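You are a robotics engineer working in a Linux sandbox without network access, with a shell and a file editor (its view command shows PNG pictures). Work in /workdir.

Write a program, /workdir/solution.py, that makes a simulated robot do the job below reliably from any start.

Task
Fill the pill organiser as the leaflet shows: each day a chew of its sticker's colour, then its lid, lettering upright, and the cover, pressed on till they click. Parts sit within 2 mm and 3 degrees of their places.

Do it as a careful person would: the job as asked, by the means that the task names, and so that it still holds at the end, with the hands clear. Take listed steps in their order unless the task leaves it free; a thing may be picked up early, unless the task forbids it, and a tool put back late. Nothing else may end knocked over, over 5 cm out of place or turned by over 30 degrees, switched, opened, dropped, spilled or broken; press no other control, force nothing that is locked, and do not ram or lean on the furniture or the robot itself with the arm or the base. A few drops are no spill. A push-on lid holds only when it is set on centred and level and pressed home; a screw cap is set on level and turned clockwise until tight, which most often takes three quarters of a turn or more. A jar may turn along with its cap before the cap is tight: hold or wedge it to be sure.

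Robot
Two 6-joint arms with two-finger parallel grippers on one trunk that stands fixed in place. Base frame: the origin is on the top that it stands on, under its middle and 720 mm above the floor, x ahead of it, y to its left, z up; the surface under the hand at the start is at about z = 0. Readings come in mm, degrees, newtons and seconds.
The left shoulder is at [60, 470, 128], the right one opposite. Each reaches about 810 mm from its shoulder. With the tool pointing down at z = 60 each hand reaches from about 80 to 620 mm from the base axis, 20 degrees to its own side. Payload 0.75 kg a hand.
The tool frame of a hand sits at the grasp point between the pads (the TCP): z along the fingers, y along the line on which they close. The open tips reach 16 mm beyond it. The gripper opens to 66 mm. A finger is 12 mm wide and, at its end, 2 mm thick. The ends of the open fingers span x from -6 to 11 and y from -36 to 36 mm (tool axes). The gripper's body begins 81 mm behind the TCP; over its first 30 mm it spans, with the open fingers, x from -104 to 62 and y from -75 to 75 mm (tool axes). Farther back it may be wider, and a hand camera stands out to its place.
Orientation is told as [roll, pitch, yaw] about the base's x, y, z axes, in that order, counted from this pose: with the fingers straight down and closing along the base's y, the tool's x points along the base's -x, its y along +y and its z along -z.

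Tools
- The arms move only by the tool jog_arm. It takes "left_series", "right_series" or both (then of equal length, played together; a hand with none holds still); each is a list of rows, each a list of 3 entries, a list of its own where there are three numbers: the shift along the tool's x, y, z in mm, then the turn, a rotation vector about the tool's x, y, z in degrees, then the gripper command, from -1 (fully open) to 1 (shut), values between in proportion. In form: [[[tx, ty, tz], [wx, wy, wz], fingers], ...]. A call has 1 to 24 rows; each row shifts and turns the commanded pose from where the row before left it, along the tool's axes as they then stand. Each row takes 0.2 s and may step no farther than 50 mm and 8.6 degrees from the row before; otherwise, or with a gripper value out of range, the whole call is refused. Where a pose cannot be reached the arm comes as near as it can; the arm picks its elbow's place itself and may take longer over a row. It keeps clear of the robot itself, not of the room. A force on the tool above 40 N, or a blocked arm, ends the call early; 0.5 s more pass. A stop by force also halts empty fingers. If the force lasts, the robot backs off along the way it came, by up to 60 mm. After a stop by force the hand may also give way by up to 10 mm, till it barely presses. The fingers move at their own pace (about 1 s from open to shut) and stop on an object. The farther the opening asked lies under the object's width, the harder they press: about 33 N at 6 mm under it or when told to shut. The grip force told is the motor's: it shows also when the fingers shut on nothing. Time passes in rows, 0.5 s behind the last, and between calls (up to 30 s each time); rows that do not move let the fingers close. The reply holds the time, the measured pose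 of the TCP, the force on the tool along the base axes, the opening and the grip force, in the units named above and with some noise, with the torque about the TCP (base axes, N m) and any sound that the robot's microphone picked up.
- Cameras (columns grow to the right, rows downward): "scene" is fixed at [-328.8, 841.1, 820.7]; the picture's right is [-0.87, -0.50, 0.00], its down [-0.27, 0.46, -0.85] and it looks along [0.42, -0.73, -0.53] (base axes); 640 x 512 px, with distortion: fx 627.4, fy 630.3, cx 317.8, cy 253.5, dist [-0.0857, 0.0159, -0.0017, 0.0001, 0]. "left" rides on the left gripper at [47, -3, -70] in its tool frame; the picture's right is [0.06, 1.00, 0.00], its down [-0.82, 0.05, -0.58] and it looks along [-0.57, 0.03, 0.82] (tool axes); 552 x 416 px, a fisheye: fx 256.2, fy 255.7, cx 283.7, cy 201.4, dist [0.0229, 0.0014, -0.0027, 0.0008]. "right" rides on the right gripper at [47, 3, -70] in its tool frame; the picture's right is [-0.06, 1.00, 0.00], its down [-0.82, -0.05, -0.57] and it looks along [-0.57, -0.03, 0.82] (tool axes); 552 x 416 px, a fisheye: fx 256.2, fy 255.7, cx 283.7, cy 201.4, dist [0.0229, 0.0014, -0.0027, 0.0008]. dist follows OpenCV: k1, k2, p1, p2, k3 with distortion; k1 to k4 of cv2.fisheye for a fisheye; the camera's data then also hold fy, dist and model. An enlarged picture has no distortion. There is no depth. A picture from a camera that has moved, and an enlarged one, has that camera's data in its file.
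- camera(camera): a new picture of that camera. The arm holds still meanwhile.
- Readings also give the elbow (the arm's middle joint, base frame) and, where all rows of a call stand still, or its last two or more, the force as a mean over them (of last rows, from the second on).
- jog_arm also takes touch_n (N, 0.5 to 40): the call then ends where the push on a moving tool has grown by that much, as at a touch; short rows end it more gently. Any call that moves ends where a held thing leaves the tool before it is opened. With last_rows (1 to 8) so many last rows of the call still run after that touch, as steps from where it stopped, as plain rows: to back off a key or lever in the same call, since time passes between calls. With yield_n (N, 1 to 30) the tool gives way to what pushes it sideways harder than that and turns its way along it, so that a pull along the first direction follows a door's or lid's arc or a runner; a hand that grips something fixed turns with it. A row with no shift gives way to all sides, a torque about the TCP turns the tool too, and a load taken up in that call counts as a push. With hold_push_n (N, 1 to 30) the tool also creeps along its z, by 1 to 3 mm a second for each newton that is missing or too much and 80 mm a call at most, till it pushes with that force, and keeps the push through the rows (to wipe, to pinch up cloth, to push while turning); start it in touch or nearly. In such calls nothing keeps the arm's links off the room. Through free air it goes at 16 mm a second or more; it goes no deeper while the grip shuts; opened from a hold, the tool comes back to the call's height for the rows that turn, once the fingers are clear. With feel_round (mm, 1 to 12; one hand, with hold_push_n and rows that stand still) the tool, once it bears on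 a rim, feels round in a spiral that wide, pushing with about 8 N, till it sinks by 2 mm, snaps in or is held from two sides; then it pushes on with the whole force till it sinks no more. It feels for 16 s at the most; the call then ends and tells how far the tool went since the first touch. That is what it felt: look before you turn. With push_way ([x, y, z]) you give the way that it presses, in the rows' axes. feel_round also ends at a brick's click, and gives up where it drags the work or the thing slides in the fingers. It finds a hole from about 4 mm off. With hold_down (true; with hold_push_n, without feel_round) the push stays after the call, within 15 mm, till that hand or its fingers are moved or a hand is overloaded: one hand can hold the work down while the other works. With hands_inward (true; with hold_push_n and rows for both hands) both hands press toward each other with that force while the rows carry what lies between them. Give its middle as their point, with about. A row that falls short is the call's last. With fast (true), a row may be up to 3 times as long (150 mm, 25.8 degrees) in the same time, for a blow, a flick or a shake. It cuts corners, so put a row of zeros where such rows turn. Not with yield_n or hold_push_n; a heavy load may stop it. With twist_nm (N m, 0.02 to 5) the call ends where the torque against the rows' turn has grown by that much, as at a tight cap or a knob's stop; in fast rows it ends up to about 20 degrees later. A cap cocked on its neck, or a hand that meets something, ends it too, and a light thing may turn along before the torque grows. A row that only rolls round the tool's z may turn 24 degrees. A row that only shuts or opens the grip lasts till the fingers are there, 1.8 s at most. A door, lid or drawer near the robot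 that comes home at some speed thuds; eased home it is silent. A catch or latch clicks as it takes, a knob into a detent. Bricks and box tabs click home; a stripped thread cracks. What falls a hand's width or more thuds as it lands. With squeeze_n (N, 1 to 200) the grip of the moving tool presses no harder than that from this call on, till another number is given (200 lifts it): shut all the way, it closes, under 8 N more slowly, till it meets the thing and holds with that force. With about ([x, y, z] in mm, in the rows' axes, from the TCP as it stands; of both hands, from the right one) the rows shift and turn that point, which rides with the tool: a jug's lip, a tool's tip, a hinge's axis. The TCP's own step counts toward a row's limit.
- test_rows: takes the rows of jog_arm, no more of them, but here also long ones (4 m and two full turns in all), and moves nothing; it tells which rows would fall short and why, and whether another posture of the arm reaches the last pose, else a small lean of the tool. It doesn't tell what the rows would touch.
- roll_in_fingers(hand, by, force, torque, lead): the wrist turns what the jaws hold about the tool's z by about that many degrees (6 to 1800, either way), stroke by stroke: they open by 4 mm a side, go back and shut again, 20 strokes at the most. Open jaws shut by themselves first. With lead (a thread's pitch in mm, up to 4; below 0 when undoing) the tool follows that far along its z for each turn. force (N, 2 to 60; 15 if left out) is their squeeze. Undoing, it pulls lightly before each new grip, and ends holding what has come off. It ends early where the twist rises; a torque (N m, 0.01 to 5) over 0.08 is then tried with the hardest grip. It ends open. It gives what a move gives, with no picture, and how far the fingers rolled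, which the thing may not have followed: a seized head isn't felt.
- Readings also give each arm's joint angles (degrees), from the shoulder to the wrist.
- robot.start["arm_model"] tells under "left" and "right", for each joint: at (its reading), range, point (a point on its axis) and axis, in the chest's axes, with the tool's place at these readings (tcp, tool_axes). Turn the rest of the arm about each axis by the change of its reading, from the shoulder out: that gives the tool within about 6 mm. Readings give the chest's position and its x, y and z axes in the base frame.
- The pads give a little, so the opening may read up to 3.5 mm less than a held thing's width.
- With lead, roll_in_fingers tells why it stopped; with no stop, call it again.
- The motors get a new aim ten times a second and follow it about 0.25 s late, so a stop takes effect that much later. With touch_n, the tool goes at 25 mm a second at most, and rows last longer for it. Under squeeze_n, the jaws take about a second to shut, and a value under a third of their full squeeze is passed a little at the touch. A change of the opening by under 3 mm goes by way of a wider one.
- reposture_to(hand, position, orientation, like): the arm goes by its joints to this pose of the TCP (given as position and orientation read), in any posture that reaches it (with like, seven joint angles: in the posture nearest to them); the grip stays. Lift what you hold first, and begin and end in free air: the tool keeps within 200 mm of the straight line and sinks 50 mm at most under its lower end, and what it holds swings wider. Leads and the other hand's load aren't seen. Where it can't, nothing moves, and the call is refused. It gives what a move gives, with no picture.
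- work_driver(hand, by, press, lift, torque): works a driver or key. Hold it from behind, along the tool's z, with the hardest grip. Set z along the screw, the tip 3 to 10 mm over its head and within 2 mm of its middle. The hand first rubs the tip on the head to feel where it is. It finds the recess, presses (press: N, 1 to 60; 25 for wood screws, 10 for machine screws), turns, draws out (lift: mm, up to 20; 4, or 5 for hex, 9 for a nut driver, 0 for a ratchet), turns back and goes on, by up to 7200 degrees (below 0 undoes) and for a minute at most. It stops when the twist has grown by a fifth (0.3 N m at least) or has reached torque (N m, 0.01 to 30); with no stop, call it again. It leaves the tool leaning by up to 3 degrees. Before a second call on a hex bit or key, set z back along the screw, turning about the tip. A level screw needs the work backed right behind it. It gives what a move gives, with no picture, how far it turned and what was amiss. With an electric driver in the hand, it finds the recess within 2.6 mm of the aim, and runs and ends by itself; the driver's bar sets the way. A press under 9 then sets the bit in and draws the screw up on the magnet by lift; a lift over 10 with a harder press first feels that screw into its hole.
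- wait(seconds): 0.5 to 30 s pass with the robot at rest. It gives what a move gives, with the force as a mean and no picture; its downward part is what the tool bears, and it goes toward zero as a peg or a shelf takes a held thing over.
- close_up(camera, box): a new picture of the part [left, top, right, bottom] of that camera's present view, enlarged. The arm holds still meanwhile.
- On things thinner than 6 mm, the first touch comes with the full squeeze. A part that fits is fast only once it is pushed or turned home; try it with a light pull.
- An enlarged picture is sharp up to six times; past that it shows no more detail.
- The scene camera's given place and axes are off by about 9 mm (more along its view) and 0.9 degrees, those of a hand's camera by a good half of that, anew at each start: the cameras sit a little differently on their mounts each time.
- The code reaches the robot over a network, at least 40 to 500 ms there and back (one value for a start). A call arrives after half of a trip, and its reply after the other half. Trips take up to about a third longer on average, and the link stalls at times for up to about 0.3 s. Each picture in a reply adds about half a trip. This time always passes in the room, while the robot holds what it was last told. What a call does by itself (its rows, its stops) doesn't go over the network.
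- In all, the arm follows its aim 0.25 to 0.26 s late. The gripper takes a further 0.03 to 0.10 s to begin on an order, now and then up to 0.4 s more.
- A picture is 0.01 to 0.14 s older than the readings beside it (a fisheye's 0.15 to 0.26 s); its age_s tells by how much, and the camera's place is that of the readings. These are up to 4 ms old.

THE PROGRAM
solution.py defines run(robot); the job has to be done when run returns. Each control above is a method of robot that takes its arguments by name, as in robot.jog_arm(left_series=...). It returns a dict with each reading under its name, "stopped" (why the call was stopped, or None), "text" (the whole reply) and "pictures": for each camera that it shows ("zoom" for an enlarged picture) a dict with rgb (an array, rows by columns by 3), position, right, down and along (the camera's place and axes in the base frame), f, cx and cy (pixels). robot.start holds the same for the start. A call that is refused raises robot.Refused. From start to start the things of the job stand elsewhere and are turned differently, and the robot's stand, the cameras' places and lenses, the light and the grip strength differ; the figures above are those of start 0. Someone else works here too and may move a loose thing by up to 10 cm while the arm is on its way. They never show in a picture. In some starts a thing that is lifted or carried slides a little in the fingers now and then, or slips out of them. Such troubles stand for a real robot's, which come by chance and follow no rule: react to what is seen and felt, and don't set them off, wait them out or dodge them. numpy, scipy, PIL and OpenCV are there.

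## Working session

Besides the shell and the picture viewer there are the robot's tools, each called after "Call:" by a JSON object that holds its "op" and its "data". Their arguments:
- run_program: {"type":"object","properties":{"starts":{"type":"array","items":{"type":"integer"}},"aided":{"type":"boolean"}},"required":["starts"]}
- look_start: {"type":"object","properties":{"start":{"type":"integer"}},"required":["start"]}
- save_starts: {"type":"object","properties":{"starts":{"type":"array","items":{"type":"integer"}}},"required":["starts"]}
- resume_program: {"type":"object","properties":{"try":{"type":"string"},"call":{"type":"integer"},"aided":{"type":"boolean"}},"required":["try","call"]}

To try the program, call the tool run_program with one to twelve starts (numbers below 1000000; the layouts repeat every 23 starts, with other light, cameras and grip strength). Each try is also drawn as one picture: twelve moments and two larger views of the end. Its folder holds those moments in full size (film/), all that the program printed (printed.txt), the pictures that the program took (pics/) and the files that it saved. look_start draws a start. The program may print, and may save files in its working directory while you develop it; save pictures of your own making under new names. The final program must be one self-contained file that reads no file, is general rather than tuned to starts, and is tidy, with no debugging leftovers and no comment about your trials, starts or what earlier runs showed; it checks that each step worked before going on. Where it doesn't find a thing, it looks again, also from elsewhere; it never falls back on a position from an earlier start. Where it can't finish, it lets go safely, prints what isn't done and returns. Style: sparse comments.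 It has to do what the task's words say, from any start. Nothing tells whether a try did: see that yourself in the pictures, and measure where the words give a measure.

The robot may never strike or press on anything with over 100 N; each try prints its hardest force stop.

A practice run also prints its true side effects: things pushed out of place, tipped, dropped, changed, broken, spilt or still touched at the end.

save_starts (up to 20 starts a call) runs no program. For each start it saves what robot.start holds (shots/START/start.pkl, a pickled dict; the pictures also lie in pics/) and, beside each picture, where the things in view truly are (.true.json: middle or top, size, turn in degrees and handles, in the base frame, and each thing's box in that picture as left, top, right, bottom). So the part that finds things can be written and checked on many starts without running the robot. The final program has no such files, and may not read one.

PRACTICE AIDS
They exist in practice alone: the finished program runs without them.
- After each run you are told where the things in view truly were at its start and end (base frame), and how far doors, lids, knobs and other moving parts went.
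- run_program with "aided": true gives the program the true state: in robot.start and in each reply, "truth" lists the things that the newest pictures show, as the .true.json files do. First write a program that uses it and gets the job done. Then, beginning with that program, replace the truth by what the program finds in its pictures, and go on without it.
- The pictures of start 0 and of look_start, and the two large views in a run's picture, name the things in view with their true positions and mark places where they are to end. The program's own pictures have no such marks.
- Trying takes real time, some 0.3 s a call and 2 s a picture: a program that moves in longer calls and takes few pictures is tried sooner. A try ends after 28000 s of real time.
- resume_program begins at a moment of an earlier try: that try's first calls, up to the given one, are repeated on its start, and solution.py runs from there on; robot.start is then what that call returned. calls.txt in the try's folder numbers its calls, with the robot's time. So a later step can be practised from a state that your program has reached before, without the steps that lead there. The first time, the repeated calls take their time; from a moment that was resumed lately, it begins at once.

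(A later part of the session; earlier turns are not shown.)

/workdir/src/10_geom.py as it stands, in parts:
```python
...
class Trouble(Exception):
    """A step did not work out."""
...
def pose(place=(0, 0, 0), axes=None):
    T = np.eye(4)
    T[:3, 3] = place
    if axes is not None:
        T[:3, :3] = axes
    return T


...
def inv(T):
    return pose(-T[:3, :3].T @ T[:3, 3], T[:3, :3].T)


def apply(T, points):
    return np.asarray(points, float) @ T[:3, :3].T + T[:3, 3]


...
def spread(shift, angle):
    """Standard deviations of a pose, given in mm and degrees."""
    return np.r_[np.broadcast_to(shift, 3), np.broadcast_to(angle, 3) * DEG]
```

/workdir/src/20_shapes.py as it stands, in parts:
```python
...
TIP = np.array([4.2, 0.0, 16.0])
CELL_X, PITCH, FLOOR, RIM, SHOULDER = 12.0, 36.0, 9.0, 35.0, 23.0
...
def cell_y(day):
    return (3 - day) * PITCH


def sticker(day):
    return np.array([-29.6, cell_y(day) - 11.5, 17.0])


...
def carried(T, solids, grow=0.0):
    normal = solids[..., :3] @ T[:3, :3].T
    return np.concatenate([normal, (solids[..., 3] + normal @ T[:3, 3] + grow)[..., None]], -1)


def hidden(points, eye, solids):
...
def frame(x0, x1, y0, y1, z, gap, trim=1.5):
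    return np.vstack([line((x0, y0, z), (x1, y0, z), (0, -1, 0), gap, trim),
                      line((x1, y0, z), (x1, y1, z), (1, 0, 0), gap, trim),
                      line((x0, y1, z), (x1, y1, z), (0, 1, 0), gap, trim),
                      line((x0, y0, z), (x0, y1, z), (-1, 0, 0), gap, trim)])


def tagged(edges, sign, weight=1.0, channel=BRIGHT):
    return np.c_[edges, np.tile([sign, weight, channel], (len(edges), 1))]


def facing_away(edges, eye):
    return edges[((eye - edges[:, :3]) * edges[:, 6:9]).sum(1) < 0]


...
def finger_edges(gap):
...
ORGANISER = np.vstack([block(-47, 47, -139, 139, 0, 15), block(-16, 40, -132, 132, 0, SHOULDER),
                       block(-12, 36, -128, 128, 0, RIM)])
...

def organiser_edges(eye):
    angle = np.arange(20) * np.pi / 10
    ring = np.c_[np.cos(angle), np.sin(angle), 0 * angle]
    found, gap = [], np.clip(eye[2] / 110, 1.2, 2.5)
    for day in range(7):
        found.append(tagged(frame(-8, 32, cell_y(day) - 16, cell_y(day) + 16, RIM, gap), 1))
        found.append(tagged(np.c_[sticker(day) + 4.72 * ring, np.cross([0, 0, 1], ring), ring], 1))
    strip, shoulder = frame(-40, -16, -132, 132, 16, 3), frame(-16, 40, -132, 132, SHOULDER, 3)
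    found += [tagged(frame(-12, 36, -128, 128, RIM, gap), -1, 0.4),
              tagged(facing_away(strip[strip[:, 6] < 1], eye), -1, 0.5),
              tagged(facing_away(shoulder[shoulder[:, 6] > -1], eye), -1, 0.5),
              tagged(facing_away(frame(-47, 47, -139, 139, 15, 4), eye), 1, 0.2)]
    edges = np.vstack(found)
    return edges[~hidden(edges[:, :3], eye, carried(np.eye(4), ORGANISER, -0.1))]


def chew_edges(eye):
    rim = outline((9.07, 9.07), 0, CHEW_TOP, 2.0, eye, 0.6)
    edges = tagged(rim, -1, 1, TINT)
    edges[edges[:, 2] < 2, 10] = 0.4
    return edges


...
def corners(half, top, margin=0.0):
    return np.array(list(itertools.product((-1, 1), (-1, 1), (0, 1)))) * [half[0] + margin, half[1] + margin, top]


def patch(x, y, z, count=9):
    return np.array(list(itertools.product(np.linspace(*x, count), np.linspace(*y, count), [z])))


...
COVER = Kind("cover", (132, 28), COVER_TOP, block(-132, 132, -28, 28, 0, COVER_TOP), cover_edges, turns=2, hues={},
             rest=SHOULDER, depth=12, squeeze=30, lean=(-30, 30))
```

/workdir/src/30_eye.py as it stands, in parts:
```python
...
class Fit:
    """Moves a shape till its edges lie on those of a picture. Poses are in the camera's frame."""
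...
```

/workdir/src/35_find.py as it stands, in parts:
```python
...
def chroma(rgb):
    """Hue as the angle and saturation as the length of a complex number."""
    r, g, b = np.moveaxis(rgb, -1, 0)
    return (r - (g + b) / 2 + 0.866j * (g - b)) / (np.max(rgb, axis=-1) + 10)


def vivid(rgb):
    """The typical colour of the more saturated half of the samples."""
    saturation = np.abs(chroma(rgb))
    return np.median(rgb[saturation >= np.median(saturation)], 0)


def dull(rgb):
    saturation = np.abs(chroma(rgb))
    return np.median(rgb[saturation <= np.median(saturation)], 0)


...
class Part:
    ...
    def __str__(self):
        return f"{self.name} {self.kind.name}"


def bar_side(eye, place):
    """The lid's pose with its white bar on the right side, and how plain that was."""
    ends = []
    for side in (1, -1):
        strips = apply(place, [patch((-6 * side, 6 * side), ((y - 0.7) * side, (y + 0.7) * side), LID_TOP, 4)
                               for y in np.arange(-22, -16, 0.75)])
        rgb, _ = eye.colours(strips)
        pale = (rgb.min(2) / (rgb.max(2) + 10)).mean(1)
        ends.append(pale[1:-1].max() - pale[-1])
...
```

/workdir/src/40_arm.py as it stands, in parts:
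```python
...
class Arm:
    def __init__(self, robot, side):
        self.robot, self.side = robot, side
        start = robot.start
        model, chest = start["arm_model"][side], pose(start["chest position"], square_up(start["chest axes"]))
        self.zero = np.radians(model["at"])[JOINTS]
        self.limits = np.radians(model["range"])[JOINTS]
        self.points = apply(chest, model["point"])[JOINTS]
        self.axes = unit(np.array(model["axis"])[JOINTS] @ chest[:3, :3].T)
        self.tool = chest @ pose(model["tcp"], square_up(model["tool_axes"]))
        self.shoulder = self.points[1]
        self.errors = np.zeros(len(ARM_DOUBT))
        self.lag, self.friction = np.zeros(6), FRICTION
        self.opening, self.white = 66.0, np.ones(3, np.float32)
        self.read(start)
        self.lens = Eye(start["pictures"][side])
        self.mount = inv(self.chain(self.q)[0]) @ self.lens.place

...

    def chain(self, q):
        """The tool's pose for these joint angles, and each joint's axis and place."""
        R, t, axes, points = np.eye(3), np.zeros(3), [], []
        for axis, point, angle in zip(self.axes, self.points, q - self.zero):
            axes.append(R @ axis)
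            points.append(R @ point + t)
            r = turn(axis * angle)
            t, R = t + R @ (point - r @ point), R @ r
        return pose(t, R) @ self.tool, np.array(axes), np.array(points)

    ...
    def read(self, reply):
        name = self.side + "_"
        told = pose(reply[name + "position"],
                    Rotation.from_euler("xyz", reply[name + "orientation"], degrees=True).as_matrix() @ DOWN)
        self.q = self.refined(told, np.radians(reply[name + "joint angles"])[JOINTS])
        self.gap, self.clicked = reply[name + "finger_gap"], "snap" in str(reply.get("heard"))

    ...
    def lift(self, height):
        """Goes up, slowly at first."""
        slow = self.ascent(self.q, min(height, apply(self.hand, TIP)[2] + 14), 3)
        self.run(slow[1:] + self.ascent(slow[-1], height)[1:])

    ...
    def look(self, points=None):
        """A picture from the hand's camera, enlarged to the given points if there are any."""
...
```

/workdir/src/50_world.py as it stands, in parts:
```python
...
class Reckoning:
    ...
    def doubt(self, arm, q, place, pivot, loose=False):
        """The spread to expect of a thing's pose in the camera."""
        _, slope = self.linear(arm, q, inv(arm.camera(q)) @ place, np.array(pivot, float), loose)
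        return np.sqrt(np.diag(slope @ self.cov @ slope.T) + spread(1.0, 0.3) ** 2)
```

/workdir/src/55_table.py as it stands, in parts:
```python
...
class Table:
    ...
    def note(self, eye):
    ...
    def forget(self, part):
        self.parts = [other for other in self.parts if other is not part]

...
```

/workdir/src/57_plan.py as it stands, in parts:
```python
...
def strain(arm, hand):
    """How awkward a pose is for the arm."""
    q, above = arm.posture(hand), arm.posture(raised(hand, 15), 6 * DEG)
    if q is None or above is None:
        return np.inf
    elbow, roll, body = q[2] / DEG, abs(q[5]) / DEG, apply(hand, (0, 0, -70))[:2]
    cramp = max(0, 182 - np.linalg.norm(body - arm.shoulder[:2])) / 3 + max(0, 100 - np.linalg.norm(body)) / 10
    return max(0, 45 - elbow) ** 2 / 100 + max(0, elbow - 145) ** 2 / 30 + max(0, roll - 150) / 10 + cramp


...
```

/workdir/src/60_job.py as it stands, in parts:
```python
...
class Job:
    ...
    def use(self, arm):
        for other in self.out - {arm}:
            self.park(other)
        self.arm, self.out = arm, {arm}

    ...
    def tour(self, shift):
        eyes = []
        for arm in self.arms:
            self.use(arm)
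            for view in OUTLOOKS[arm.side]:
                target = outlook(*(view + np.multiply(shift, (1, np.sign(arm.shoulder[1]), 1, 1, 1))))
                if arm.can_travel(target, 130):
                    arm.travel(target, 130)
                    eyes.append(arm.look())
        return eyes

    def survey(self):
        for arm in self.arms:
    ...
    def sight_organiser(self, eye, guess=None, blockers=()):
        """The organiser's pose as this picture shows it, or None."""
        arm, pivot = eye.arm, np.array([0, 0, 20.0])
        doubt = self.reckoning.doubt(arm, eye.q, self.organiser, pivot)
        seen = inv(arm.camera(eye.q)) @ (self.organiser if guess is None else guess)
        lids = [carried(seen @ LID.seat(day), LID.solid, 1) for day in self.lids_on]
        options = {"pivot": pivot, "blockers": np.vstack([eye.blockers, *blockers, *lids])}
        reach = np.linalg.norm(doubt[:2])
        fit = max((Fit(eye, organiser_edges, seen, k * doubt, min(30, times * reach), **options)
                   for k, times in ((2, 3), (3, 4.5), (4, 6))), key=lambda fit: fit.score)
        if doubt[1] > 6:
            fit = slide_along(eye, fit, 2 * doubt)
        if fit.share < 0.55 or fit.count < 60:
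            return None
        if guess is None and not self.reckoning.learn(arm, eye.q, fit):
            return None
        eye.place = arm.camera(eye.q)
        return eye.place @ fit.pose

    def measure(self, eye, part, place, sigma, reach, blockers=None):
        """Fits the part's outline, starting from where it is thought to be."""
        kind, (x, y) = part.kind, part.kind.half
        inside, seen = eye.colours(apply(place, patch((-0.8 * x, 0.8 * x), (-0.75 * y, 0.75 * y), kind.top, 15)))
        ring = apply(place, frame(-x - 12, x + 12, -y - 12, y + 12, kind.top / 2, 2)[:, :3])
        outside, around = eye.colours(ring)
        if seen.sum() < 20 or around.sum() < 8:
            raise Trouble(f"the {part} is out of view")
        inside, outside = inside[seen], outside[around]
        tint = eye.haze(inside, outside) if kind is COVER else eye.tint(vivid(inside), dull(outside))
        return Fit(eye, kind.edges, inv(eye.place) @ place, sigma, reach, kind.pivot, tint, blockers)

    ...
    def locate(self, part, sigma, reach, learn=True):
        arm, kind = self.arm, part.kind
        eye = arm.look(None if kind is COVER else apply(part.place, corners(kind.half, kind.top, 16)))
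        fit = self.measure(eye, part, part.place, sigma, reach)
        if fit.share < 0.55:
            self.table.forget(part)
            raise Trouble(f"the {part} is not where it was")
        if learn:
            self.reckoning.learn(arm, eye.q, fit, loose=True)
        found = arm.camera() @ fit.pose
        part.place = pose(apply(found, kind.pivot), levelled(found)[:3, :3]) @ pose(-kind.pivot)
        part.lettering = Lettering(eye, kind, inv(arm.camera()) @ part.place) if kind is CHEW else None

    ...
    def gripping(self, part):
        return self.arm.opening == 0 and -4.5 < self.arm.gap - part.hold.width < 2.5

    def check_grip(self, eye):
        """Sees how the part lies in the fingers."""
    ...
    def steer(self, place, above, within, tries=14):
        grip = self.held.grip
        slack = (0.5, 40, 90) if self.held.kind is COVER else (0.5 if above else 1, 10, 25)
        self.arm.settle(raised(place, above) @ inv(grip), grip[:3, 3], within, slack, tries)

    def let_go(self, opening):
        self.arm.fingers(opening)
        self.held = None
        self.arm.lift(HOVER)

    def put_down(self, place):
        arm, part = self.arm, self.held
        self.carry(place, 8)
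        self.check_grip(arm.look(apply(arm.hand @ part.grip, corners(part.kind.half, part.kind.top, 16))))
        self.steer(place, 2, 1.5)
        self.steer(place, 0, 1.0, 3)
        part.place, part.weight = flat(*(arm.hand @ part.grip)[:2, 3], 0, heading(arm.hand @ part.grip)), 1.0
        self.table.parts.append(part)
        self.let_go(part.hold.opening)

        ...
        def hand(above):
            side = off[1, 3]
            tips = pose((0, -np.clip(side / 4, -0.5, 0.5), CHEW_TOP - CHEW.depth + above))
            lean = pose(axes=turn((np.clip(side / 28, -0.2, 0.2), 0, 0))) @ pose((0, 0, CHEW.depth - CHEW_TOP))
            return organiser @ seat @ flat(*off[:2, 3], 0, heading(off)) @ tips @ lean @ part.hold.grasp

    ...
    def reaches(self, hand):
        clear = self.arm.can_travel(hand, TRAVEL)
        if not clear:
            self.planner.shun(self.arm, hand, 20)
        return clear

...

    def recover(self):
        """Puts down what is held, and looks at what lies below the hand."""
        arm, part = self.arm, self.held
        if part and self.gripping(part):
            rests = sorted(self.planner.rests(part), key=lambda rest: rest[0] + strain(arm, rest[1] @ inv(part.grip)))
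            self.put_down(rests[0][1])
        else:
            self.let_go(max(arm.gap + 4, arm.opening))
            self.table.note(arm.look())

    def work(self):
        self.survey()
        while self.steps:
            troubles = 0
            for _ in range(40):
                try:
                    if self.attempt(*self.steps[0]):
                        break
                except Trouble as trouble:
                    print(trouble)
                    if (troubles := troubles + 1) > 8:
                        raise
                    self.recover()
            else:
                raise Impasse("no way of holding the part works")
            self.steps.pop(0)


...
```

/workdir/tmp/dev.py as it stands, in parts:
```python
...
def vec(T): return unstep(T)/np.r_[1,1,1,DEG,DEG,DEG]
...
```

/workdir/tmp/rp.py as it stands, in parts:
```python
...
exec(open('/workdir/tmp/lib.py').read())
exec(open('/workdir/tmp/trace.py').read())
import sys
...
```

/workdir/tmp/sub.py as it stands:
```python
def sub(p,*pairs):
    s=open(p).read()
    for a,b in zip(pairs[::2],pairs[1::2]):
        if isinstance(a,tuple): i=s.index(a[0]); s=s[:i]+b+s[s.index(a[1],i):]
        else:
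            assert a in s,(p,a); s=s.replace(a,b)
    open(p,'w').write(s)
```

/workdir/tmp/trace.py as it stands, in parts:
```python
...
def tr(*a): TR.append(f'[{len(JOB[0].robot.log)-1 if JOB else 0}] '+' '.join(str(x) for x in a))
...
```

```bash
cd /workdir; cat > tmp/p1.py <<'EOF'
exec(open('tmp/sub.py').read())
sub('src/20_shapes.py',
('def organiser_edges(eye):','def chew_edges'),
'''def in_sight(edges, eye):
    return edges[~hidden(edges[:, :3], eye, carried(np.eye(4), ORGANISER, -0.1))]


def strip_edges(eye):
    angle = np.arange(20) * np.pi / 10
    ring, strip = np.c_[np.cos(angle), np.sin(angle), 0 * angle], frame(-40, -16, -132, 132, 16, 3)
    found = [tagged(np.c_[sticker(day) + 4.72 * ring, np.cross([0, 0, 1], ring), ring], 1) for day in range(7)]
    return in_sight(np.vstack(found + [tagged(facing_away(strip[strip[:, 6] < 1], eye), -1, 0.5)]), eye)


def organiser_edges(eye):
    gap, shoulder = np.clip(eye[2] / 110, 1.2, 2.5), frame(-16, 40, -132, 132, SHOULDER, 3)
    found = [tagged(frame(-8, 32, cell_y(day) - 16, cell_y(day) + 16, RIM, gap), 1) for day in range(7)]
    found += [tagged(frame(-12, 36, -128, 128, RIM, gap), -1, 0.4),
              tagged(facing_away(shoulder[shoulder[:, 6] > -1], eye), -1, 0.5),
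              tagged(facing_away(frame(-47, 47, -139, 139, 15, 4), eye), 1, 0.2)]
    return np.vstack([strip_edges(eye), in_sight(np.vstack(found), eye)])


''')
sub('src/40_arm.py',
('        self.mount = inv(self.chain(self.q)[0]) @ self.lens.place','    def chain('),
'''        self.mount = self.told_mount = inv(self.chain(self.q)[0]) @ self.lens.place
        self.fingers_seen = 0.0

    def find_fingers(self, wide):
        """Corrects the camera's mount by where it sees the fingers, if they stand out better than before."""
        def fit(eye, guess, sigma, reach):
            return Fit(eye, lambda _: finger_edges(self.gap), guess, spread(sigma, 0.2), reach, TIP, blockers=eye.blockers[:0])

        rough = max((fit(wide, inv(self.told_mount) @ pose((0, 0, z)), 5, 9) for z in (-8, 0, 8)), key=lambda fit: fit.share)
        fine = fit(self.look(apply(self.hand, [(4, -45, 16), (4, 45, 16), (4, 0, -10)])), rough.pose, 2, 2)
        if fine.share > self.fingers_seen:
            self.mount, self.fingers_seen = inv(fine.pose), fine.share

''')
sub('src/57_plan.py','max(0, 45 - elbow) ** 2 / 100','max(0, 52 - elbow) ** 2 / 45')
sub('src/60_job.py',
'''            self.use(arm)
            for view in''','''            self.use(arm)
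            arm.opening = 66
            for view in''',
'''                    eyes.append(arm.look())
''','''                    eyes.append(arm.look())
                    if not self.reckoning and arm.fingers_seen < 0.97:
                        arm.find_fingers(eyes[-1])
''',
'''        for arm in self.arms:
            arm.find_fingers()
''','',
('        fit = max((Fit(eye, organiser_edges, seen, k * doubt','        if doubt[1] > 6'),
'''        strip = Fit(eye, strip_edges, seen, 3 * doubt, min(30, 6 * reach), **options)
        fit = max((Fit(eye, organiser_edges, start, k * doubt, min(30, times * reach), **options)
                   for start, k, times in ((seen, 2, 3), (seen, 4, 6), (strip.pose, 3, 0.6))), key=lambda fit: fit.score)
''',
'fit.count < 60','fit.count < 40',
('        kind, (x, y) = part.kind, part.kind.half\n','        tint = eye.haze'),
'''        kind, (inside, outside) = part.kind, part.colours(eye, place)
''',
'''        if fit.share < 0.55:
            self.table.forget(part)''','''        inside, outside = part.colours(eye, eye.place @ fit.pose)
        if fit.share < 0.55 or abs(chroma(vivid(inside)) - chroma(dull(outside))) < (0.045 if kind is COVER else 0.12):
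            self.table.forget(part)''',
'''        self.check_grip(arm.look(apply(arm.hand @ part.grip, corners(part.kind.half, part.kind.top, 16))))
        self.steer(place, 2, 1.5)
        self.steer(place, 0, 1.0, 3)
''','''        self.steer(place, 2, 2, 4)
        self.steer(place, 0, 1.0, 3)
''',
('    def recover(self):','    def work(self):'),
'''    def recover(self):
        """Puts down what is held, and looks at what lies below the hand."""
        arm, part = self.arm, self.held
        if part and self.gripping(part):
            rests = sorted(self.planner.rests(part), key=lambda rest: rest[0] + strain(arm, rest[1] @ inv(part.grip)))
            self.put_down(next((rest for _, rest in rests if self.reaches(rest @ inv(part.grip))), rests[0][1]))
        else:
            self.let_go(max(arm.gap + 4, arm.opening))
        arm.opening = 66
        arm.lift(110)
        self.table.note(arm.look())

''')
sub('src/35_find.py',
'''        return f"{self.name} {self.kind.name}"
''','''        return f"{self.name} {self.kind.name}"

    def colours(self, eye, place):
        """The colours on the part's top and round it, if it is at that place."""
        (x, y), top = self.kind.half, self.kind.top
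        inside, seen = eye.colours(apply(place, patch((-0.8 * x, 0.8 * x), (-0.75 * y, 0.75 * y), top, 15)))
        outside, around = eye.colours(apply(place, frame(-x - 12, x + 12, -y - 12, y + 12, top / 2, 2)[:, :3]))
        if seen.sum() < 20 or around.sum() < 8:
            raise Trouble(f"the {self} is out of view")
        return inside[seen], outside[around]
''')
sub('tmp/trace.py',"RES=[]\n","RES=[]\nwrapm(Arm,'find_fingers',lambda s,r,e:tr('  FINGERS',s.side,round(s.fingers_seen,2),vec(inv(s.told_mount)@s.mount)))\n")
EOF
python3 tmp/p1.py; tmp/mk.sh tmp/trace.py; sed -n '/def measure/,/def recognise/p' src/60_job.py
```

```text
    def measure(self, eye, part, place, sigma, reach, blockers=None):
        """Fits the part's outline, starting from where it is thought to be."""
        kind, (inside, outside) = part.kind, part.colours(eye, place)
        tint = eye.haze(inside, outside) if kind is COVER else eye.tint(vivid(inside), dull(outside))
        return Fit(eye, kind.edges, inv(eye.place) @ place, sigma, reach, kind.pivot, tint, blockers)

    def recognise(self, eye, part, place, sigma, reach, blockers=None):
```

Call:
{"op": "run_program", "data": {"starts": [29,35,30,31,32,33,34,36]}}

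```text
start 29: the program ran to its end; ended at 1007 s after 595 calls; force stops 0; side effects: none; picture: runs/028_start29/film.png
truly, at the start (base frame, mm): calcium chew middle [388.0, 91.0, 7.0], turned 165.0 degrees; iron chew middle [144.0, -17.0, 7.0], turned 88.0 degrees; calcium chew middle [463.0, 87.0, 7.0], turned 34.0 degrees; zinc chew middle [166.0, 263.0, 7.0], turned 71.0 degrees; iron chew middle [325.0, 134.0, 7.0], turned 43.0 degrees; calcium chew middle [421.0, 130.0, 7.0], turned 47.0 degrees; zinc chew middle [415.0, 174.0, 7.0], turned 154.0 degrees; monday lid middle [55.0, -215.0, 8.0], turned -59.0 degrees; tuesday lid middle [386.0, -530.0, 8.0], turned -49.0 degrees; wednesday lid middle [196.0, -103.0, 8.0], turned 176.0 degrees; thursday lid middle [354.0, -258.0, 8.0], turned 110.0 degrees; friday lid middle [294.0, -366.0, 8.0], turned 21.0 degrees; saturday lid middle [563.0, -359.0, 8.0], turned 1.0 degrees; sunday lid middle [193.0, -198.0, 8.0], turned -150.0 degrees; organiser cover middle [448.0, -83.0, 13.0], turned -90.0 degrees; pill organiser middle [318.0, -90.0, 20.0], turned -90.0 degrees
truly, at the end (base frame, mm): zinc chew middle [330.0, -197.0, 16.0], turned -90.0 degrees; monday lid middle [329.0, 18.0, 37.0], turned -90.0 degrees; tuesday lid middle [329.0, -18.0, 37.0], turned -90.0 degrees; wednesday lid middle [329.0, -54.0, 37.0], turned -90.0 degrees; thursday lid middle [329.0, -90.0, 37.0], turned -90.0 degrees; friday lid middle [329.0, -126.0, 37.0], turned -90.0 degrees; saturday lid middle [329.0, -162.0, 37.0], turned -90.0 degrees; sunday lid middle [330.0, -198.0, 37.0], turned -90.0 degrees; organiser cover middle [329.0, -90.0, 35.0], turned -90.0 degrees; price ticket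 middle [230.0, 392.0, 29.0], turned -90.0 degrees; lane divider middle [377.0, 407.0, 30.0], turned -90.0 degrees; lane divider middle [377.0, 443.0, 30.0], turned -90.0 degrees; price ticket middle [230.0, 480.0, 29.0], turned -90.0 degrees; lane divider middle [377.0, 371.0, 30.0], turned -90.0 degrees; lane divider middle [377.0, 479.0, 30.0], turned -90.0 degrees; ticket holder middle [230.0, 392.0, 8.0], turned -90.0 degrees
c0:0.2/0.2 c1:1.4/0.0 c2:0.2/0.7 c3:0.8/0.3 c4:0.9/0.4 c5:0.7/0.2 c6:1.6/0.5 left 0 calls 596 clock 1007.2 real 1613 MB 457

start 35: the program ran to its end; ended at 962 s after 607 calls; force stops 0; side effects: none; picture: runs/028_start35/film.png
truly, at the start (base frame, mm): calcium chew middle [485.0, -35.0, 7.0], turned -35.0 degrees; iron chew middle [231.0, -191.0, 7.0], turned -112.0 degrees; calcium chew middle [479.0, 150.0, 7.0], turned 156.0 degrees; zinc chew middle [259.0, 152.0, 7.0], turned 116.0 degrees; iron chew middle [392.0, 125.0, 7.0], turned 86.0 degrees; calcium chew middle [186.0, 159.0, 7.0], turned -52.0 degrees; zinc chew middle [178.0, -117.0, 7.0], turned -145.0 degrees; monday lid middle [354.0, -439.0, 8.0], turned 15.0 degrees; tuesday lid middle [193.0, -461.0, 8.0], turned -69.0 degrees; wednesday lid middle [48.0, -275.0, 8.0], turned -40.0 degrees; thursday lid middle [195.0, -369.0, 8.0], turned 37.0 degrees; friday lid middle [411.0, -392.0, 8.0], turned -1.0 degrees; saturday lid middle [395.0, -305.0, 8.0], turned -14.0 degrees; sunday lid middle [164.0, -258.0, 8.0], turned -28.0 degrees; organiser cover middle [424.0, -82.0, 13.0], turned -90.0 degrees; pill organiser middle [318.0, -90.0, 20.0], turned -90.0 degrees
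truly, at the end (base frame, mm): calcium chew middle [331.0, -162.0, 16.0], turned -179.0 degrees; iron chew middle [331.0, -125.0, 16.0], turned -90.0 degrees; zinc chew middle [331.0, -197.0, 16.0], turned 0.0 degrees; zinc chew middle [331.0, -89.0, 16.0], turned -90.0 degrees; monday lid middle [330.0, 19.0, 37.0], turned -90.0 degrees; tuesday lid middle [331.0, -17.0, 37.0], turned -90.0 degrees; wednesday lid middle [331.0, -53.0, 37.0], turned -90.0 degrees; thursday lid middle [195.0, -369.0, 8.0], turned 37.0 degrees; friday lid middle [411.0, -392.0, 8.0], turned -1.0 degrees; saturday lid middle [395.0, -305.0, 8.0], turned -14.0 degrees; sunday lid middle [164.0, -258.0, 8.0], turned -28.0 degrees; organiser cover middle [424.0, -82.0, 13.0], turned -90.0 degrees; price ticket middle [230.0, 392.0, 29.0], turned -90.0 degrees; lane divider middle [377.0, 443.0, 30.0], turned -90.0 degrees; lane divider middle [377.0, 407.0, 30.0], turned -90.0 degrees; price ticket middle [230.0, 480.0, 29.0], turned -90.0 degrees
t(day))
                                                          ~~~~~~~~~^^^^^^^^^^^^
  File "solution.py", line 1294, in find
    self.take_stock(self.tour(shift))
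                    ~~~~~~~~~^^^^^^^
  File "solution.py", line 1699, in _tr
    if NT[0]>MAXT: raise KeyboardInterrupt('too many tours')
                   ^^^^^^^^^^^^^^^^^^^^^^^^^^^^^^^^^^^^^^^^^
KeyboardInterrupt: too many tours

c0:1.2/0.8 c1:0.7/0.7 c2:0.7/0.2 c3:0.4/0.1 c4:0.2/0.5 c5:1.0/0.3 c6:0.3/0.4 left 5 calls 608 clock 961.4 real 1559 MB 600

start 30: the program ran to its end; ended at 1017 s after 555 calls; force stops 0; side effects: none; picture: runs/028_start30/film.png
truly, at the start (base frame, mm): calcium chew middle [380.0, 68.0, 7.0], turned 1.0 degrees; iron chew middle [180.0, -50.0, 7.0], turned -69.0 degrees; calcium chew middle [259.0, 42.0, 7.0], turned 169.0 degrees; zinc chew middle [218.0, -41.0, 7.0], turned -96.0 degrees; iron chew middle [460.0, 56.0, 7.0], turned 36.0 degrees; calcium chew middle [196.0, -242.0, 7.0], turned 178.0 degrees; zinc chew middle [303.0, 27.0, 7.0], turned 180.0 degrees; monday lid middle [215.0, -408.0, 8.0], turned -22.0 degrees; tuesday lid middle [196.0, -140.0, 8.0], turned -168.0 degrees; wednesday lid middle [330.0, -399.0, 8.0], turned -47.0 degrees; thursday lid middle [260.0, -510.0, 8.0], turned -113.0 degrees; friday lid middle [480.0, -511.0, 8.0], turned 43.0 degrees; saturday lid middle [130.0, -175.0, 8.0], turned -161.0 degrees; sunday lid middle [338.0, -521.0, 8.0], turned 56.0 degrees; organiser cover middle [416.0, -206.0, 13.0], turned -93.0 degrees; lane divider middle [377.0, 379.0, 30.0], turned -90.0 degrees
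truly, at the end (base frame, mm): calcium chew middle [331.0, -263.0, 16.0], turned 0.0 degrees; iron chew middle [331.0, -227.0, 16.0], turned 0.0 degrees; monday lid middle [330.0, -82.0, 37.0], turned -90.0 degrees; tuesday lid middle [330.0, -118.0, 37.0], turned -90.0 degrees; wednesday lid middle [330.0, -154.0, 37.0], turned -90.0 degrees; thursday lid middle [330.0, -190.0, 37.0], turned -90.0 degrees; friday lid middle [330.0, -226.0, 37.0], turned -90.0 degrees; saturday lid middle [330.0, -262.0, 37.0], turned -90.0 degrees; sunday lid middle [330.0, -298.0, 37.0], turned -90.0 degrees; organiser cover middle [330.0, -190.0, 35.0], turned 90.0 degrees; price ticket middle [230.0, 380.0, 29.0], turned -90.0 degrees; lane divider middle [377.0, 379.0, 30.0], turned -90.0 degrees; lane divider middle [377.0, 343.0, 30.0], turned -90.0 degrees; lane divider middle [377.0, 307.0, 30.0], turned -90.0 degrees; price ticket middle [230.0, 292.0, 29.0], turned -90.0 degrees; display stand middle [316.0, 560.0, 37.0], turned -90.0 degrees
c0:1.1/0.6 c1:1.3/0.4 c2:0.5/0.4 c3:0.5/0.1 c4:0.4/0.4 c5:0.4/0.3 c6:0.2/0.5 left 0 calls 556 clock 1017.2 real 1590 MB 510

start 31: the program ran to its end; ended at 1162 s after 618 calls; force stops 0; side effects: none; picture: runs/028_start31/film.png
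truly, at the start (base frame, mm): calcium chew middle [230.0, -111.0, 7.0], turned -171.0 degrees; iron chew middle [312.0, 162.0, 7.0], turned 37.0 degrees; calcium chew middle [388.0, 117.0, 7.0], turned 177.0 degrees; zinc chew middle [367.0, 230.0, 7.0], turned 111.0 degrees; iron chew middle [278.0, 325.0, 7.0], turned -101.0 degrees; calcium chew middle [314.0, 276.0, 7.0], turned 58.0 degrees; zinc chew middle [505.0, 290.0, 7.0], turned -150.0 degrees; monday lid middle [126.0, -293.0, 8.0], turned -13.0 degrees; tuesday lid middle [476.0, -279.0, 8.0], turned 75.0 degrees; wednesday lid middle [369.0, -417.0, 8.0], turned -24.0 degrees; thursday lid middle [497.0, -208.0, 8.0], turned 139.0 degrees; friday lid middle [142.0, -160.0, 8.0], turned 8.0 degrees; saturday lid middle [258.0, -304.0, 8.0], turned 30.0 degrees; sunday lid middle [225.0, -161.0, 8.0], turned 4.0 degrees; organiser cover middle [469.0, 2.0, 13.0], turned -79.0 degrees; pill organiser middle [318.0, -40.0, 20.0], turned -90.0 degrees
truly, at the end (base frame, mm): monday lid middle [329.0, 68.0, 37.0], turned -90.0 degrees; tuesday lid middle [329.0, 32.0, 37.0], turned -90.0 degrees; wednesday lid middle [329.0, -4.0, 37.0], turned -89.0 degrees; thursday lid middle [329.0, -40.0, 37.0], turned -90.0 degrees; friday lid middle [329.0, -76.0, 37.0], turned -90.0 degrees; saturday lid middle [329.0, -112.0, 37.0], turned -90.0 degrees; sunday lid middle [329.0, -148.0, 37.0], turned -90.0 degrees; organiser cover middle [329.0, -40.0, 35.0], turned -90.0 degrees; lane divider middle [377.0, 457.0, 30.0], turned -90.0 degrees; price ticket middle [230.0, 354.0, 29.0], turned -90.0 degrees; lane divider middle [377.0, 493.0, 30.0], turned -90.0 degrees; ticket holder middle [230.0, 442.0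, 8.0], turned -90.0 degrees; divider holder middle [377.0, 475.0, 10.0], turned -90.0 degrees; pill organiser middle [317.0, -40.0, 20.0], turned -90.0 degrees
c0:0.9/0.2 c1:0.4/0.5 c2:0.9/0.0 c3:1.5/0.3 c4:0.7/0.3 c5:0.7/0.9 c6:0.9/0.6 left 0 calls 619 clock 1161.5 real 1798 MB 450

start 32: the program ran to its end; ended at 831 s after 511 calls; force stops 0; side effects: none; picture: runs/028_start32/film.png
truly, at the start (base frame, mm): calcium chew middle [224.0, 197.0, 7.0], turned -154.0 degrees; iron chew middle [246.0, 102.0, 7.0], turned 116.0 degrees; calcium chew middle [190.0, -102.0, 7.0], turned -95.0 degrees; zinc chew middle [412.0, 180.0, 7.0], turned -151.0 degrees; iron chew middle [146.0, 180.0, 7.0], turned 135.0 degrees; calcium chew middle [231.0, -46.0, 7.0], turned 152.0 degrees; zinc chew middle [372.0, 97.0, 7.0], turned 92.0 degrees; monday lid middle [200.0, -313.0, 8.0], turned -123.0 degrees; tuesday lid middle [375.0, -488.0, 8.0], turned 127.0 degrees; wednesday lid middle [117.0, -229.0, 8.0], turned 169.0 degrees; thursday lid middle [297.0, -392.0, 8.0], turned 106.0 degrees; friday lid middle [219.0, -211.0, 8.0], turned -90.0 degrees; saturday lid middle [459.0, -362.0, 8.0], turned 57.0 degrees; sunday lid middle [347.0, -301.0, 8.0], turned -73.0 degrees; organiser cover middle [448.0, -29.0, 13.0], turned -95.0 degrees; pill organiser middle [318.0, -90.0, 20.0], turned -90.0 degrees
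truly, at the end (base frame, mm): zinc chew middle [329.0, -196.0, 16.0], turned -91.0 degrees; monday lid middle [331.0, 19.0, 37.0], turned -90.0 degrees; tuesday lid middle [330.0, -17.0, 37.0], turned -90.0 degrees; wednesday lid middle [330.0, -53.0, 37.0], turned -90.0 degrees; thursday lid middle [330.0, -89.0, 37.0], turned -91.0 degrees; friday lid middle [330.0, -125.0, 37.0], turned -91.0 degrees; saturday lid middle [330.0, -161.0, 37.0], turned -90.0 degrees; sunday lid middle [330.0, -197.0, 37.0], turned -90.0 degrees; organiser cover middle [330.0, -89.0, 35.0], turned 90.0 degrees; price ticket middle [230.0, 392.0, 29.0], turned -90.0 degrees; lane divider middle [377.0, 443.0, 30.0], turned -90.0 degrees; lane divider middle [377.0, 407.0, 30.0], turned -90.0 degrees; lane divider middle [377.0, 479.0, 30.0], turned -90.0 degrees; lane divider middle [377.0, 371.0, 30.0], turned -90.0 degrees; ticket holder middle [230.0, 392.0, 8.0], turned -90.0 degrees; divider holder middle [377.0, 425.0, 10.0], turned -90.0 degrees
c0:0.7/0.3 c1:0.6/0.4 c2:0.9/0.1 c3:0.7/0.1 c4:0.2/0.2 c5:0.3/0.7 c6:1.1/0.2 left 0 calls 512 clock 830.9 real 1356 MB 478

start 33: the program ran to its end; ended at 880 s after 530 calls; force stops 0; side effects: none; picture: runs/028_start33/film.png
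truly, at the start (base frame, mm): calcium chew middle [85.0, 24.0, 7.0], turned -144.0 degrees; iron chew middle [343.0, 165.0, 7.0], turned 122.0 degrees; calcium chew middle [436.0, 190.0, 7.0], turned 79.0 degrees; zinc chew middle [99.0, 127.0, 7.0], turned -49.0 degrees; iron chew middle [341.0, 248.0, 7.0], turned -61.0 degrees; calcium chew middle [93.0, 220.0, 7.0], turned 116.0 degrees; zinc chew middle [140.0, 40.0, 7.0], turned -52.0 degrees; monday lid middle [439.0, -386.0, 8.0], turned 56.0 degrees; tuesday lid middle [307.0, -487.0, 8.0], turned 9.0 degrees; wednesday lid middle [37.0, -98.0, 8.0], turned -116.0 degrees; thursday lid middle [124.0, -43.0, 8.0], turned -157.0 degrees; friday lid middle [172.0, -321.0, 8.0], turned 172.0 degrees; saturday lid middle [138.0, -149.0, 8.0], turned 163.0 degrees; sunday lid middle [351.0, -280.0, 8.0], turned -169.0 degrees; organiser cover middle [433.0, -32.0, 13.0], turned -92.0 degrees; pill organiser middle [268.0, -40.0, 20.0], turned -90.0 degrees
truly, at the end (base frame, mm): zinc chew middle [281.0, -146.0, 16.0], turned 0.0 degrees; iron chew middle [280.0, 34.0, 16.0], turned -90.0 degrees; calcium chew middle [281.0, -2.0, 16.0], turned 0.0 degrees; zinc chew middle [281.0, -40.0, 16.0], turned 90.0 degrees; monday lid middle [281.0, 69.0, 37.0], turned -90.0 degrees; tuesday lid middle [281.0, 33.0, 37.0], turned -90.0 degrees; wednesday lid middle [281.0, -3.0, 37.0], turned -90.0 degrees; thursday lid middle [281.0, -39.0, 37.0], turned -90.0 degrees; friday lid middle [281.0, -75.0, 37.0], turned -90.0 degrees; saturday lid middle [281.0, -111.0, 37.0], turned -90.0 degrees; sunday lid middle [281.0, -147.0, 37.0], turned -90.0 degrees; organiser cover middle [281.0, -39.0, 35.0], turned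 90.0 degrees; lane divider middle [327.0, 421.0, 30.0], turned -90.0 degrees; lane divider middle [327.0, 457.0, 30.0], turned -90.0 degrees; lane divider middle [327.0, 493.0, 30.0], turned -90.0 degrees; lane divider middle [327.0, 529.0, 30.0], turned -90.0 degrees
c0:0.9/0.1 c1:1.7/0.4 c1:1.7/0.7 c1:0.5/0.5 c2:0.6/0.0 c3:1.4/0.2 c4:1.1/0.1 c5:0.5/0.1 c6:0.7/0.2 left 0 calls 531 clock 879.6 real 1413 MB 458

start 34: the program ran to its end; ended at 915 s after 604 calls; force stops 0; side effects: none; picture: runs/028_start34/film.png
truly, at the start (base frame, mm): calcium chew middle [258.0, 93.0, 7.0], turned 9.0 degrees; iron chew middle [201.0, -30.0, 7.0], turned 97.0 degrees; calcium chew middle [367.0, 202.0, 7.0], turned 170.0 degrees; zinc chew middle [117.0, 107.0, 7.0], turned 48.0 degrees; iron chew middle [168.0, 13.0, 7.0], turned 94.0 degrees; calcium chew middle [293.0, -299.0, 7.0], turned 138.0 degrees; zinc chew middle [315.0, 166.0, 7.0], turned -65.0 degrees; monday lid middle [201.0, -543.0, 8.0], turned -46.0 degrees; tuesday lid middle [280.0, -413.0, 8.0], turned 104.0 degrees; wednesday lid middle [388.0, -285.0, 8.0], turned 121.0 degrees; thursday lid middle [383.0, -553.0, 8.0], turned -120.0 degrees; friday lid middle [207.0, -243.0, 8.0], turned -91.0 degrees; saturday lid middle [154.0, -301.0, 8.0], turned 179.0 degrees; sunday lid middle [356.0, -352.0, 8.0], turned -95.0 degrees; organiser cover middle [420.0, -60.0, 13.0], turned -97.0 degrees; pill organiser middle [318.0, -90.0, 20.0], turned -90.0 degrees
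truly, at the end (base frame, mm): calcium chew middle [331.0, -163.0, 16.0], turned -90.0 degrees; zinc chew middle [330.0, -197.0, 16.0], turned -90.0 degrees; monday lid middle [330.0, 17.0, 37.0], turned -90.0 degrees; tuesday lid middle [330.0, -19.0, 37.0], turned -90.0 degrees; wednesday lid middle [330.0, -55.0, 37.0], turned -90.0 degrees; thursday lid middle [330.0, -91.0, 37.0], turned -90.0 degrees; friday lid middle [330.0, -127.0, 37.0], turned -91.0 degrees; saturday lid middle [330.0, -163.0, 37.0], turned -90.0 degrees; sunday lid middle [330.0, -199.0, 37.0], turned -90.0 degrees; organiser cover middle [330.0, -91.0, 35.0], turned -90.0 degrees; price ticket middle [230.0, 392.0, 29.0], turned -90.0 degrees; lane divider middle [377.0, 407.0, 30.0], turned -90.0 degrees; lane divider middle [377.0, 443.0, 30.0], turned -90.0 degrees; price ticket middle [230.0, 480.0, 29.0], turned -90.0 degrees; lane divider middle [377.0, 371.0, 30.0], turned -90.0 degrees; lane divider middle [377.0, 479.0, 30.0], turned -90.0 degrees
[461] the Friday lid is not where it was
c0:0.4/0.1 c1:1.0/0.4 c2:0.8/0.7 c3:3.0/0.3 c3:3.1/0.3 c3:3.0/0.3 c3:3.2/0.5 c3:3.0/0.2 c3:3.2/0.2 c3:3.0/0.3 c4:0.8/0.3 c5:1.0/0.2 c6:1.2/0.1 left 0 calls 605 clock 914.5 real 1500 MB 518

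start 36: the program ran to its end; ended at 977 s after 615 calls; force stops 0; side effects: none; picture: runs/028_start36/film.png
truly, at the start (base frame, mm): calcium chew middle [423.0, 374.0, 7.0], turned -25.0 degrees; iron chew middle [234.0, 93.0, 7.0], turned 67.0 degrees; calcium chew middle [403.0, 211.0, 7.0], turned 148.0 degrees; zinc chew middle [192.0, 108.0, 7.0], turned -95.0 degrees; iron chew middle [451.0, 160.0, 7.0], turned -119.0 degrees; calcium chew middle [167.0, 144.0, 7.0], turned 105.0 degrees; zinc chew middle [168.0, 211.0, 7.0], turned -11.0 degrees; monday lid middle [302.0, -441.0, 8.0], turned -108.0 degrees; tuesday lid middle [271.0, -228.0, 8.0], turned -156.0 degrees; wednesday lid middle [182.0, -103.0, 8.0], turned -158.0 degrees; thursday lid middle [217.0, -21.0, 8.0], turned 114.0 degrees; friday lid middle [220.0, -343.0, 8.0], turned -122.0 degrees; saturday lid middle [467.0, -414.0, 8.0], turned -115.0 degrees; sunday lid middle [378.0, -367.0, 8.0], turned -119.0 degrees; organiser cover middle [448.0, -71.0, 13.0], turned -104.0 degrees; pill organiser middle [318.0, -40.0, 20.0], turned -90.0 degrees
truly, at the end (base frame, mm): zinc chew middle [331.0, -146.0, 16.0], turned -90.0 degrees; calcium chew middle [331.0, -111.0, 16.0], turned -90.0 degrees; monday lid middle [330.0, 69.0, 37.0], turned -90.0 degrees; tuesday lid middle [330.0, 33.0, 37.0], turned -90.0 degrees; wednesday lid middle [330.0, -3.0, 37.0], turned -90.0 degrees; thursday lid middle [330.0, -39.0, 37.0], turned -90.0 degrees; friday lid middle [331.0, -75.0, 37.0], turned -90.0 degrees; saturday lid middle [331.0, -111.0, 37.0], turned -90.0 degrees; sunday lid middle [331.0, -147.0, 37.0], turned -90.0 degrees; organiser cover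 middle [330.0, -39.0, 35.0], turned 90.0 degrees; price ticket middle [230.0, 442.0, 29.0], turned -90.0 degrees; lane divider middle [377.0, 421.0, 30.0], turned -90.0 degrees; lane divider middle [377.0, 457.0, 30.0], turned -90.0 degrees; price ticket middle [230.0, 354.0, 29.0], turned -90.0 degrees; lane divider middle [377.0, 493.0, 30.0], turned -90.0 degrees; ticket holder middle [230.0, 442.0, 8.0], turned -90.0 degrees
c0:1.1/0.1 c1:0.7/0.2 c2:0.3/0.0 c3:1.3/0.2 c4:2.0/0.7 c4:1.8/0.7 c4:1.2/0.5 c5:0.0/0.5 c6:0.6/0.2 left 0 calls 616 clock 976.6 real 1612 MB 432
```

```bash
cd /workdir; grep -h FINGERS runs/028_*/trace.txt | awk '{printf "%s %s %s| ",$1,$3,$4}' | cut -c1-1500; echo; grep "SURVEY" runs/028_start35/trace.txt | cut -c90-; awk '/PLAN green chew/{c++} c==1' runs/028_start34/trace.txt | head -48 | cut -c1-130
```

```text
[5] right 0.35| [9] right 0.6| [13] right 0.96| [17] right 0.96| [21] right 0.96| [25] right 0.96| [29] right 0.96| [34] left 1.0| [5] right 1.0| [28] left 1.0| [5] right 0.99| [28] left 0.99| [5] right 0.89| [9] right 0.98| [29] left 0.97| [5] right 0.99| [28] left 1.0| [5] right 0.83| [9] right 0.99| [29] left 1.0| [5] right 0.86| [9] right 0.99| [29] left 1.0| [5] right 1.0| [28] left 0.78| [32] left 0.78| [36] left 0.78| [40] left 0.78| [44] left 0.78| [48] left 1.0| 

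wn', 'pink', 'green'] [('brown chew', 227, -193, 0.77), ('Monday lid', 348, -441, 0.54), ('pink chew', 483, -40, 0.39), ('Wednesday lid', 42, -275, 0.44), ('Sunday lid', 160, -257, 0.6), ('pink chew', 184, 158, 0.68), ('Tuesday lid', 227, 278, 0.06), ('green chew', 257, 150, 0.92), ('Saturday lid', 389, -307, 0.65), ('brown chew', 390, 122, 0.83), ('pink chew', 479, 147, 0.68), ('green chew', 175, -116, 0.57), ('Tuesday lid', 186, -463, 0.5), ('Friday lid', 405, -394, 0.39), ('Thursday lid', 187, -367, 0.57), ('Friday lid', 630, -107, 0.04), ('clear cover', 416, -84, 0.96)]
[145] PLAN green chew right (0, 8) [119.1 107.6 -45. ] -> [333.7 -87.9   9.   90.4]
[152]   measure green chew 0.99 123 [-0.2 -0.   0.2  0.7  0.3  0.4]
[154]   measure green chew 1.00 124 [-0.5  0.2  1.4  0.4  0.  -0.4]
[155]   settle 0.99
[157]   settle 0.55
[158]   measure green chew 0.96 120 [-0.  -0.3 -0.  -0.  -0.  -1.1]
[159]   fingers 0.0 gap 17.7 moved [ 0.7  0.9  0.1 -0.2  0.2 -0. ] elbow 50
[159]   grip green chew 17.7 [1.  0.  0.4 0.  0.6 0. ]
[162]   letter 0.97 [-0.2  0.  -1.7 -0.4  0.6 -1.5]
[162]   letter 0.97 [ 0.   0.  -2.2 -0.6  0.2 -1.6]
[162]   org True 0.90 402 [-0.1 -0.1  0.   0.1 -0.6 -0.1]
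[162]   on seat [ 2.4  0.5 33.1 -0.7  0.  -1.1]
[164]   letter 0.98 [ 0.1  0.  -0.1  0.  -0.2 -0.1]
[164]   org True 0.90 437 [-0.2 -0.1  0.1  0.2 -0.6 -0.1]
[164]   on seat [ 0.2 -0.4  6.3  0.  -0.2 -0.6]
[168]   settle 0.43
[169]   settle 1.75
[170]   letter 0.97 [-0.1  0.   0.2 -0.1  0.   0.1]
[170]   org True 0.89 440 [-0.2 -0.   0.1  0.1 -0.7 -0. ]
[170]   on seat [ 0.1 -1.6  0.2 -0.   0.4  0.1]
[173]   settle 0.39
[174]   settle 2.81
[175]   letter 0.97 [ 0.   0.  -0.1 -0.1 -0.  -0.1]
[175]   org True 0.90 442 [-0.2 -0.   0.1  0.1 -0.6 -0. ]
[175]   on seat [ 1.5 -0.9  2.3  0.3 -0.2 -0.2]
[176]   settle 1.48
[177]   letter 0.97 [-0.1 -0.   0.1 -0.1  0.   0.1]
[177]   org True 0.89 439 [-0.2 -0.   0.1  0.1 -0.6  0. ]
[177]   on seat [ 0.1 -1.5  0.9 -0.   0.   0.1]
[183]   settle 0.34
[184]   settle 2.09
[185]   letter 0.98 [ 0.   0.   0.  -0.1  0.3 -0.1]
[185]   org True 0.87 422 [-0.2 -0.   0.   0.  -0.6 -0. ]
[185]   on seat [ 1.4 -1.2  0.1 -0.3 -0.4  0. ]
[190]   settle 0.55
[191]   settle 2.43
[192]   letter 0.98 [-0.   0.   0.1 -0.1 -0.1  0.1]
[192]   org True 0.88 436 [-0.2 -0.1  0.2  0.2 -0.7 -0.1]
[192]   on seat [ 0.8 -0.7  0.7  0.2  0.1  0.3]
[193]   fingers 20.9 gap 20.6 moved [-0.4 -0.4  0.   0.1 -0.2 -0. ] elbow 77
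[195]   org True 0.93 433 [-0.1 -0.1 -0.   0.2 -0.5 -0.1]
[195]   letter 0.99 [ 2.5 -1.7 -0.4 -0.1  0.2  0.3]
[195] SEEN green chew 3 [ 2.4 -1.7 -0.4 -0.1  0.2  0.3] 
[196]   fingers 22.4 gap 22.6 moved [ 0.   0.  -0.4  0.  -0.  -0. ] elbow 73
[198]   org True 0.83 368 [-0.1 -0.1  0.1  0.2 -0.5 -0.1]
[198]   letter 0.98 [ 2.5 -1.9 -0.2 -0.1  0.1  0.3]
[198] SEEN green chew 3 [ 2.5 -1.9 -0.2 -0.1  0.1  0.3] 
[203]   settle 0.48
```

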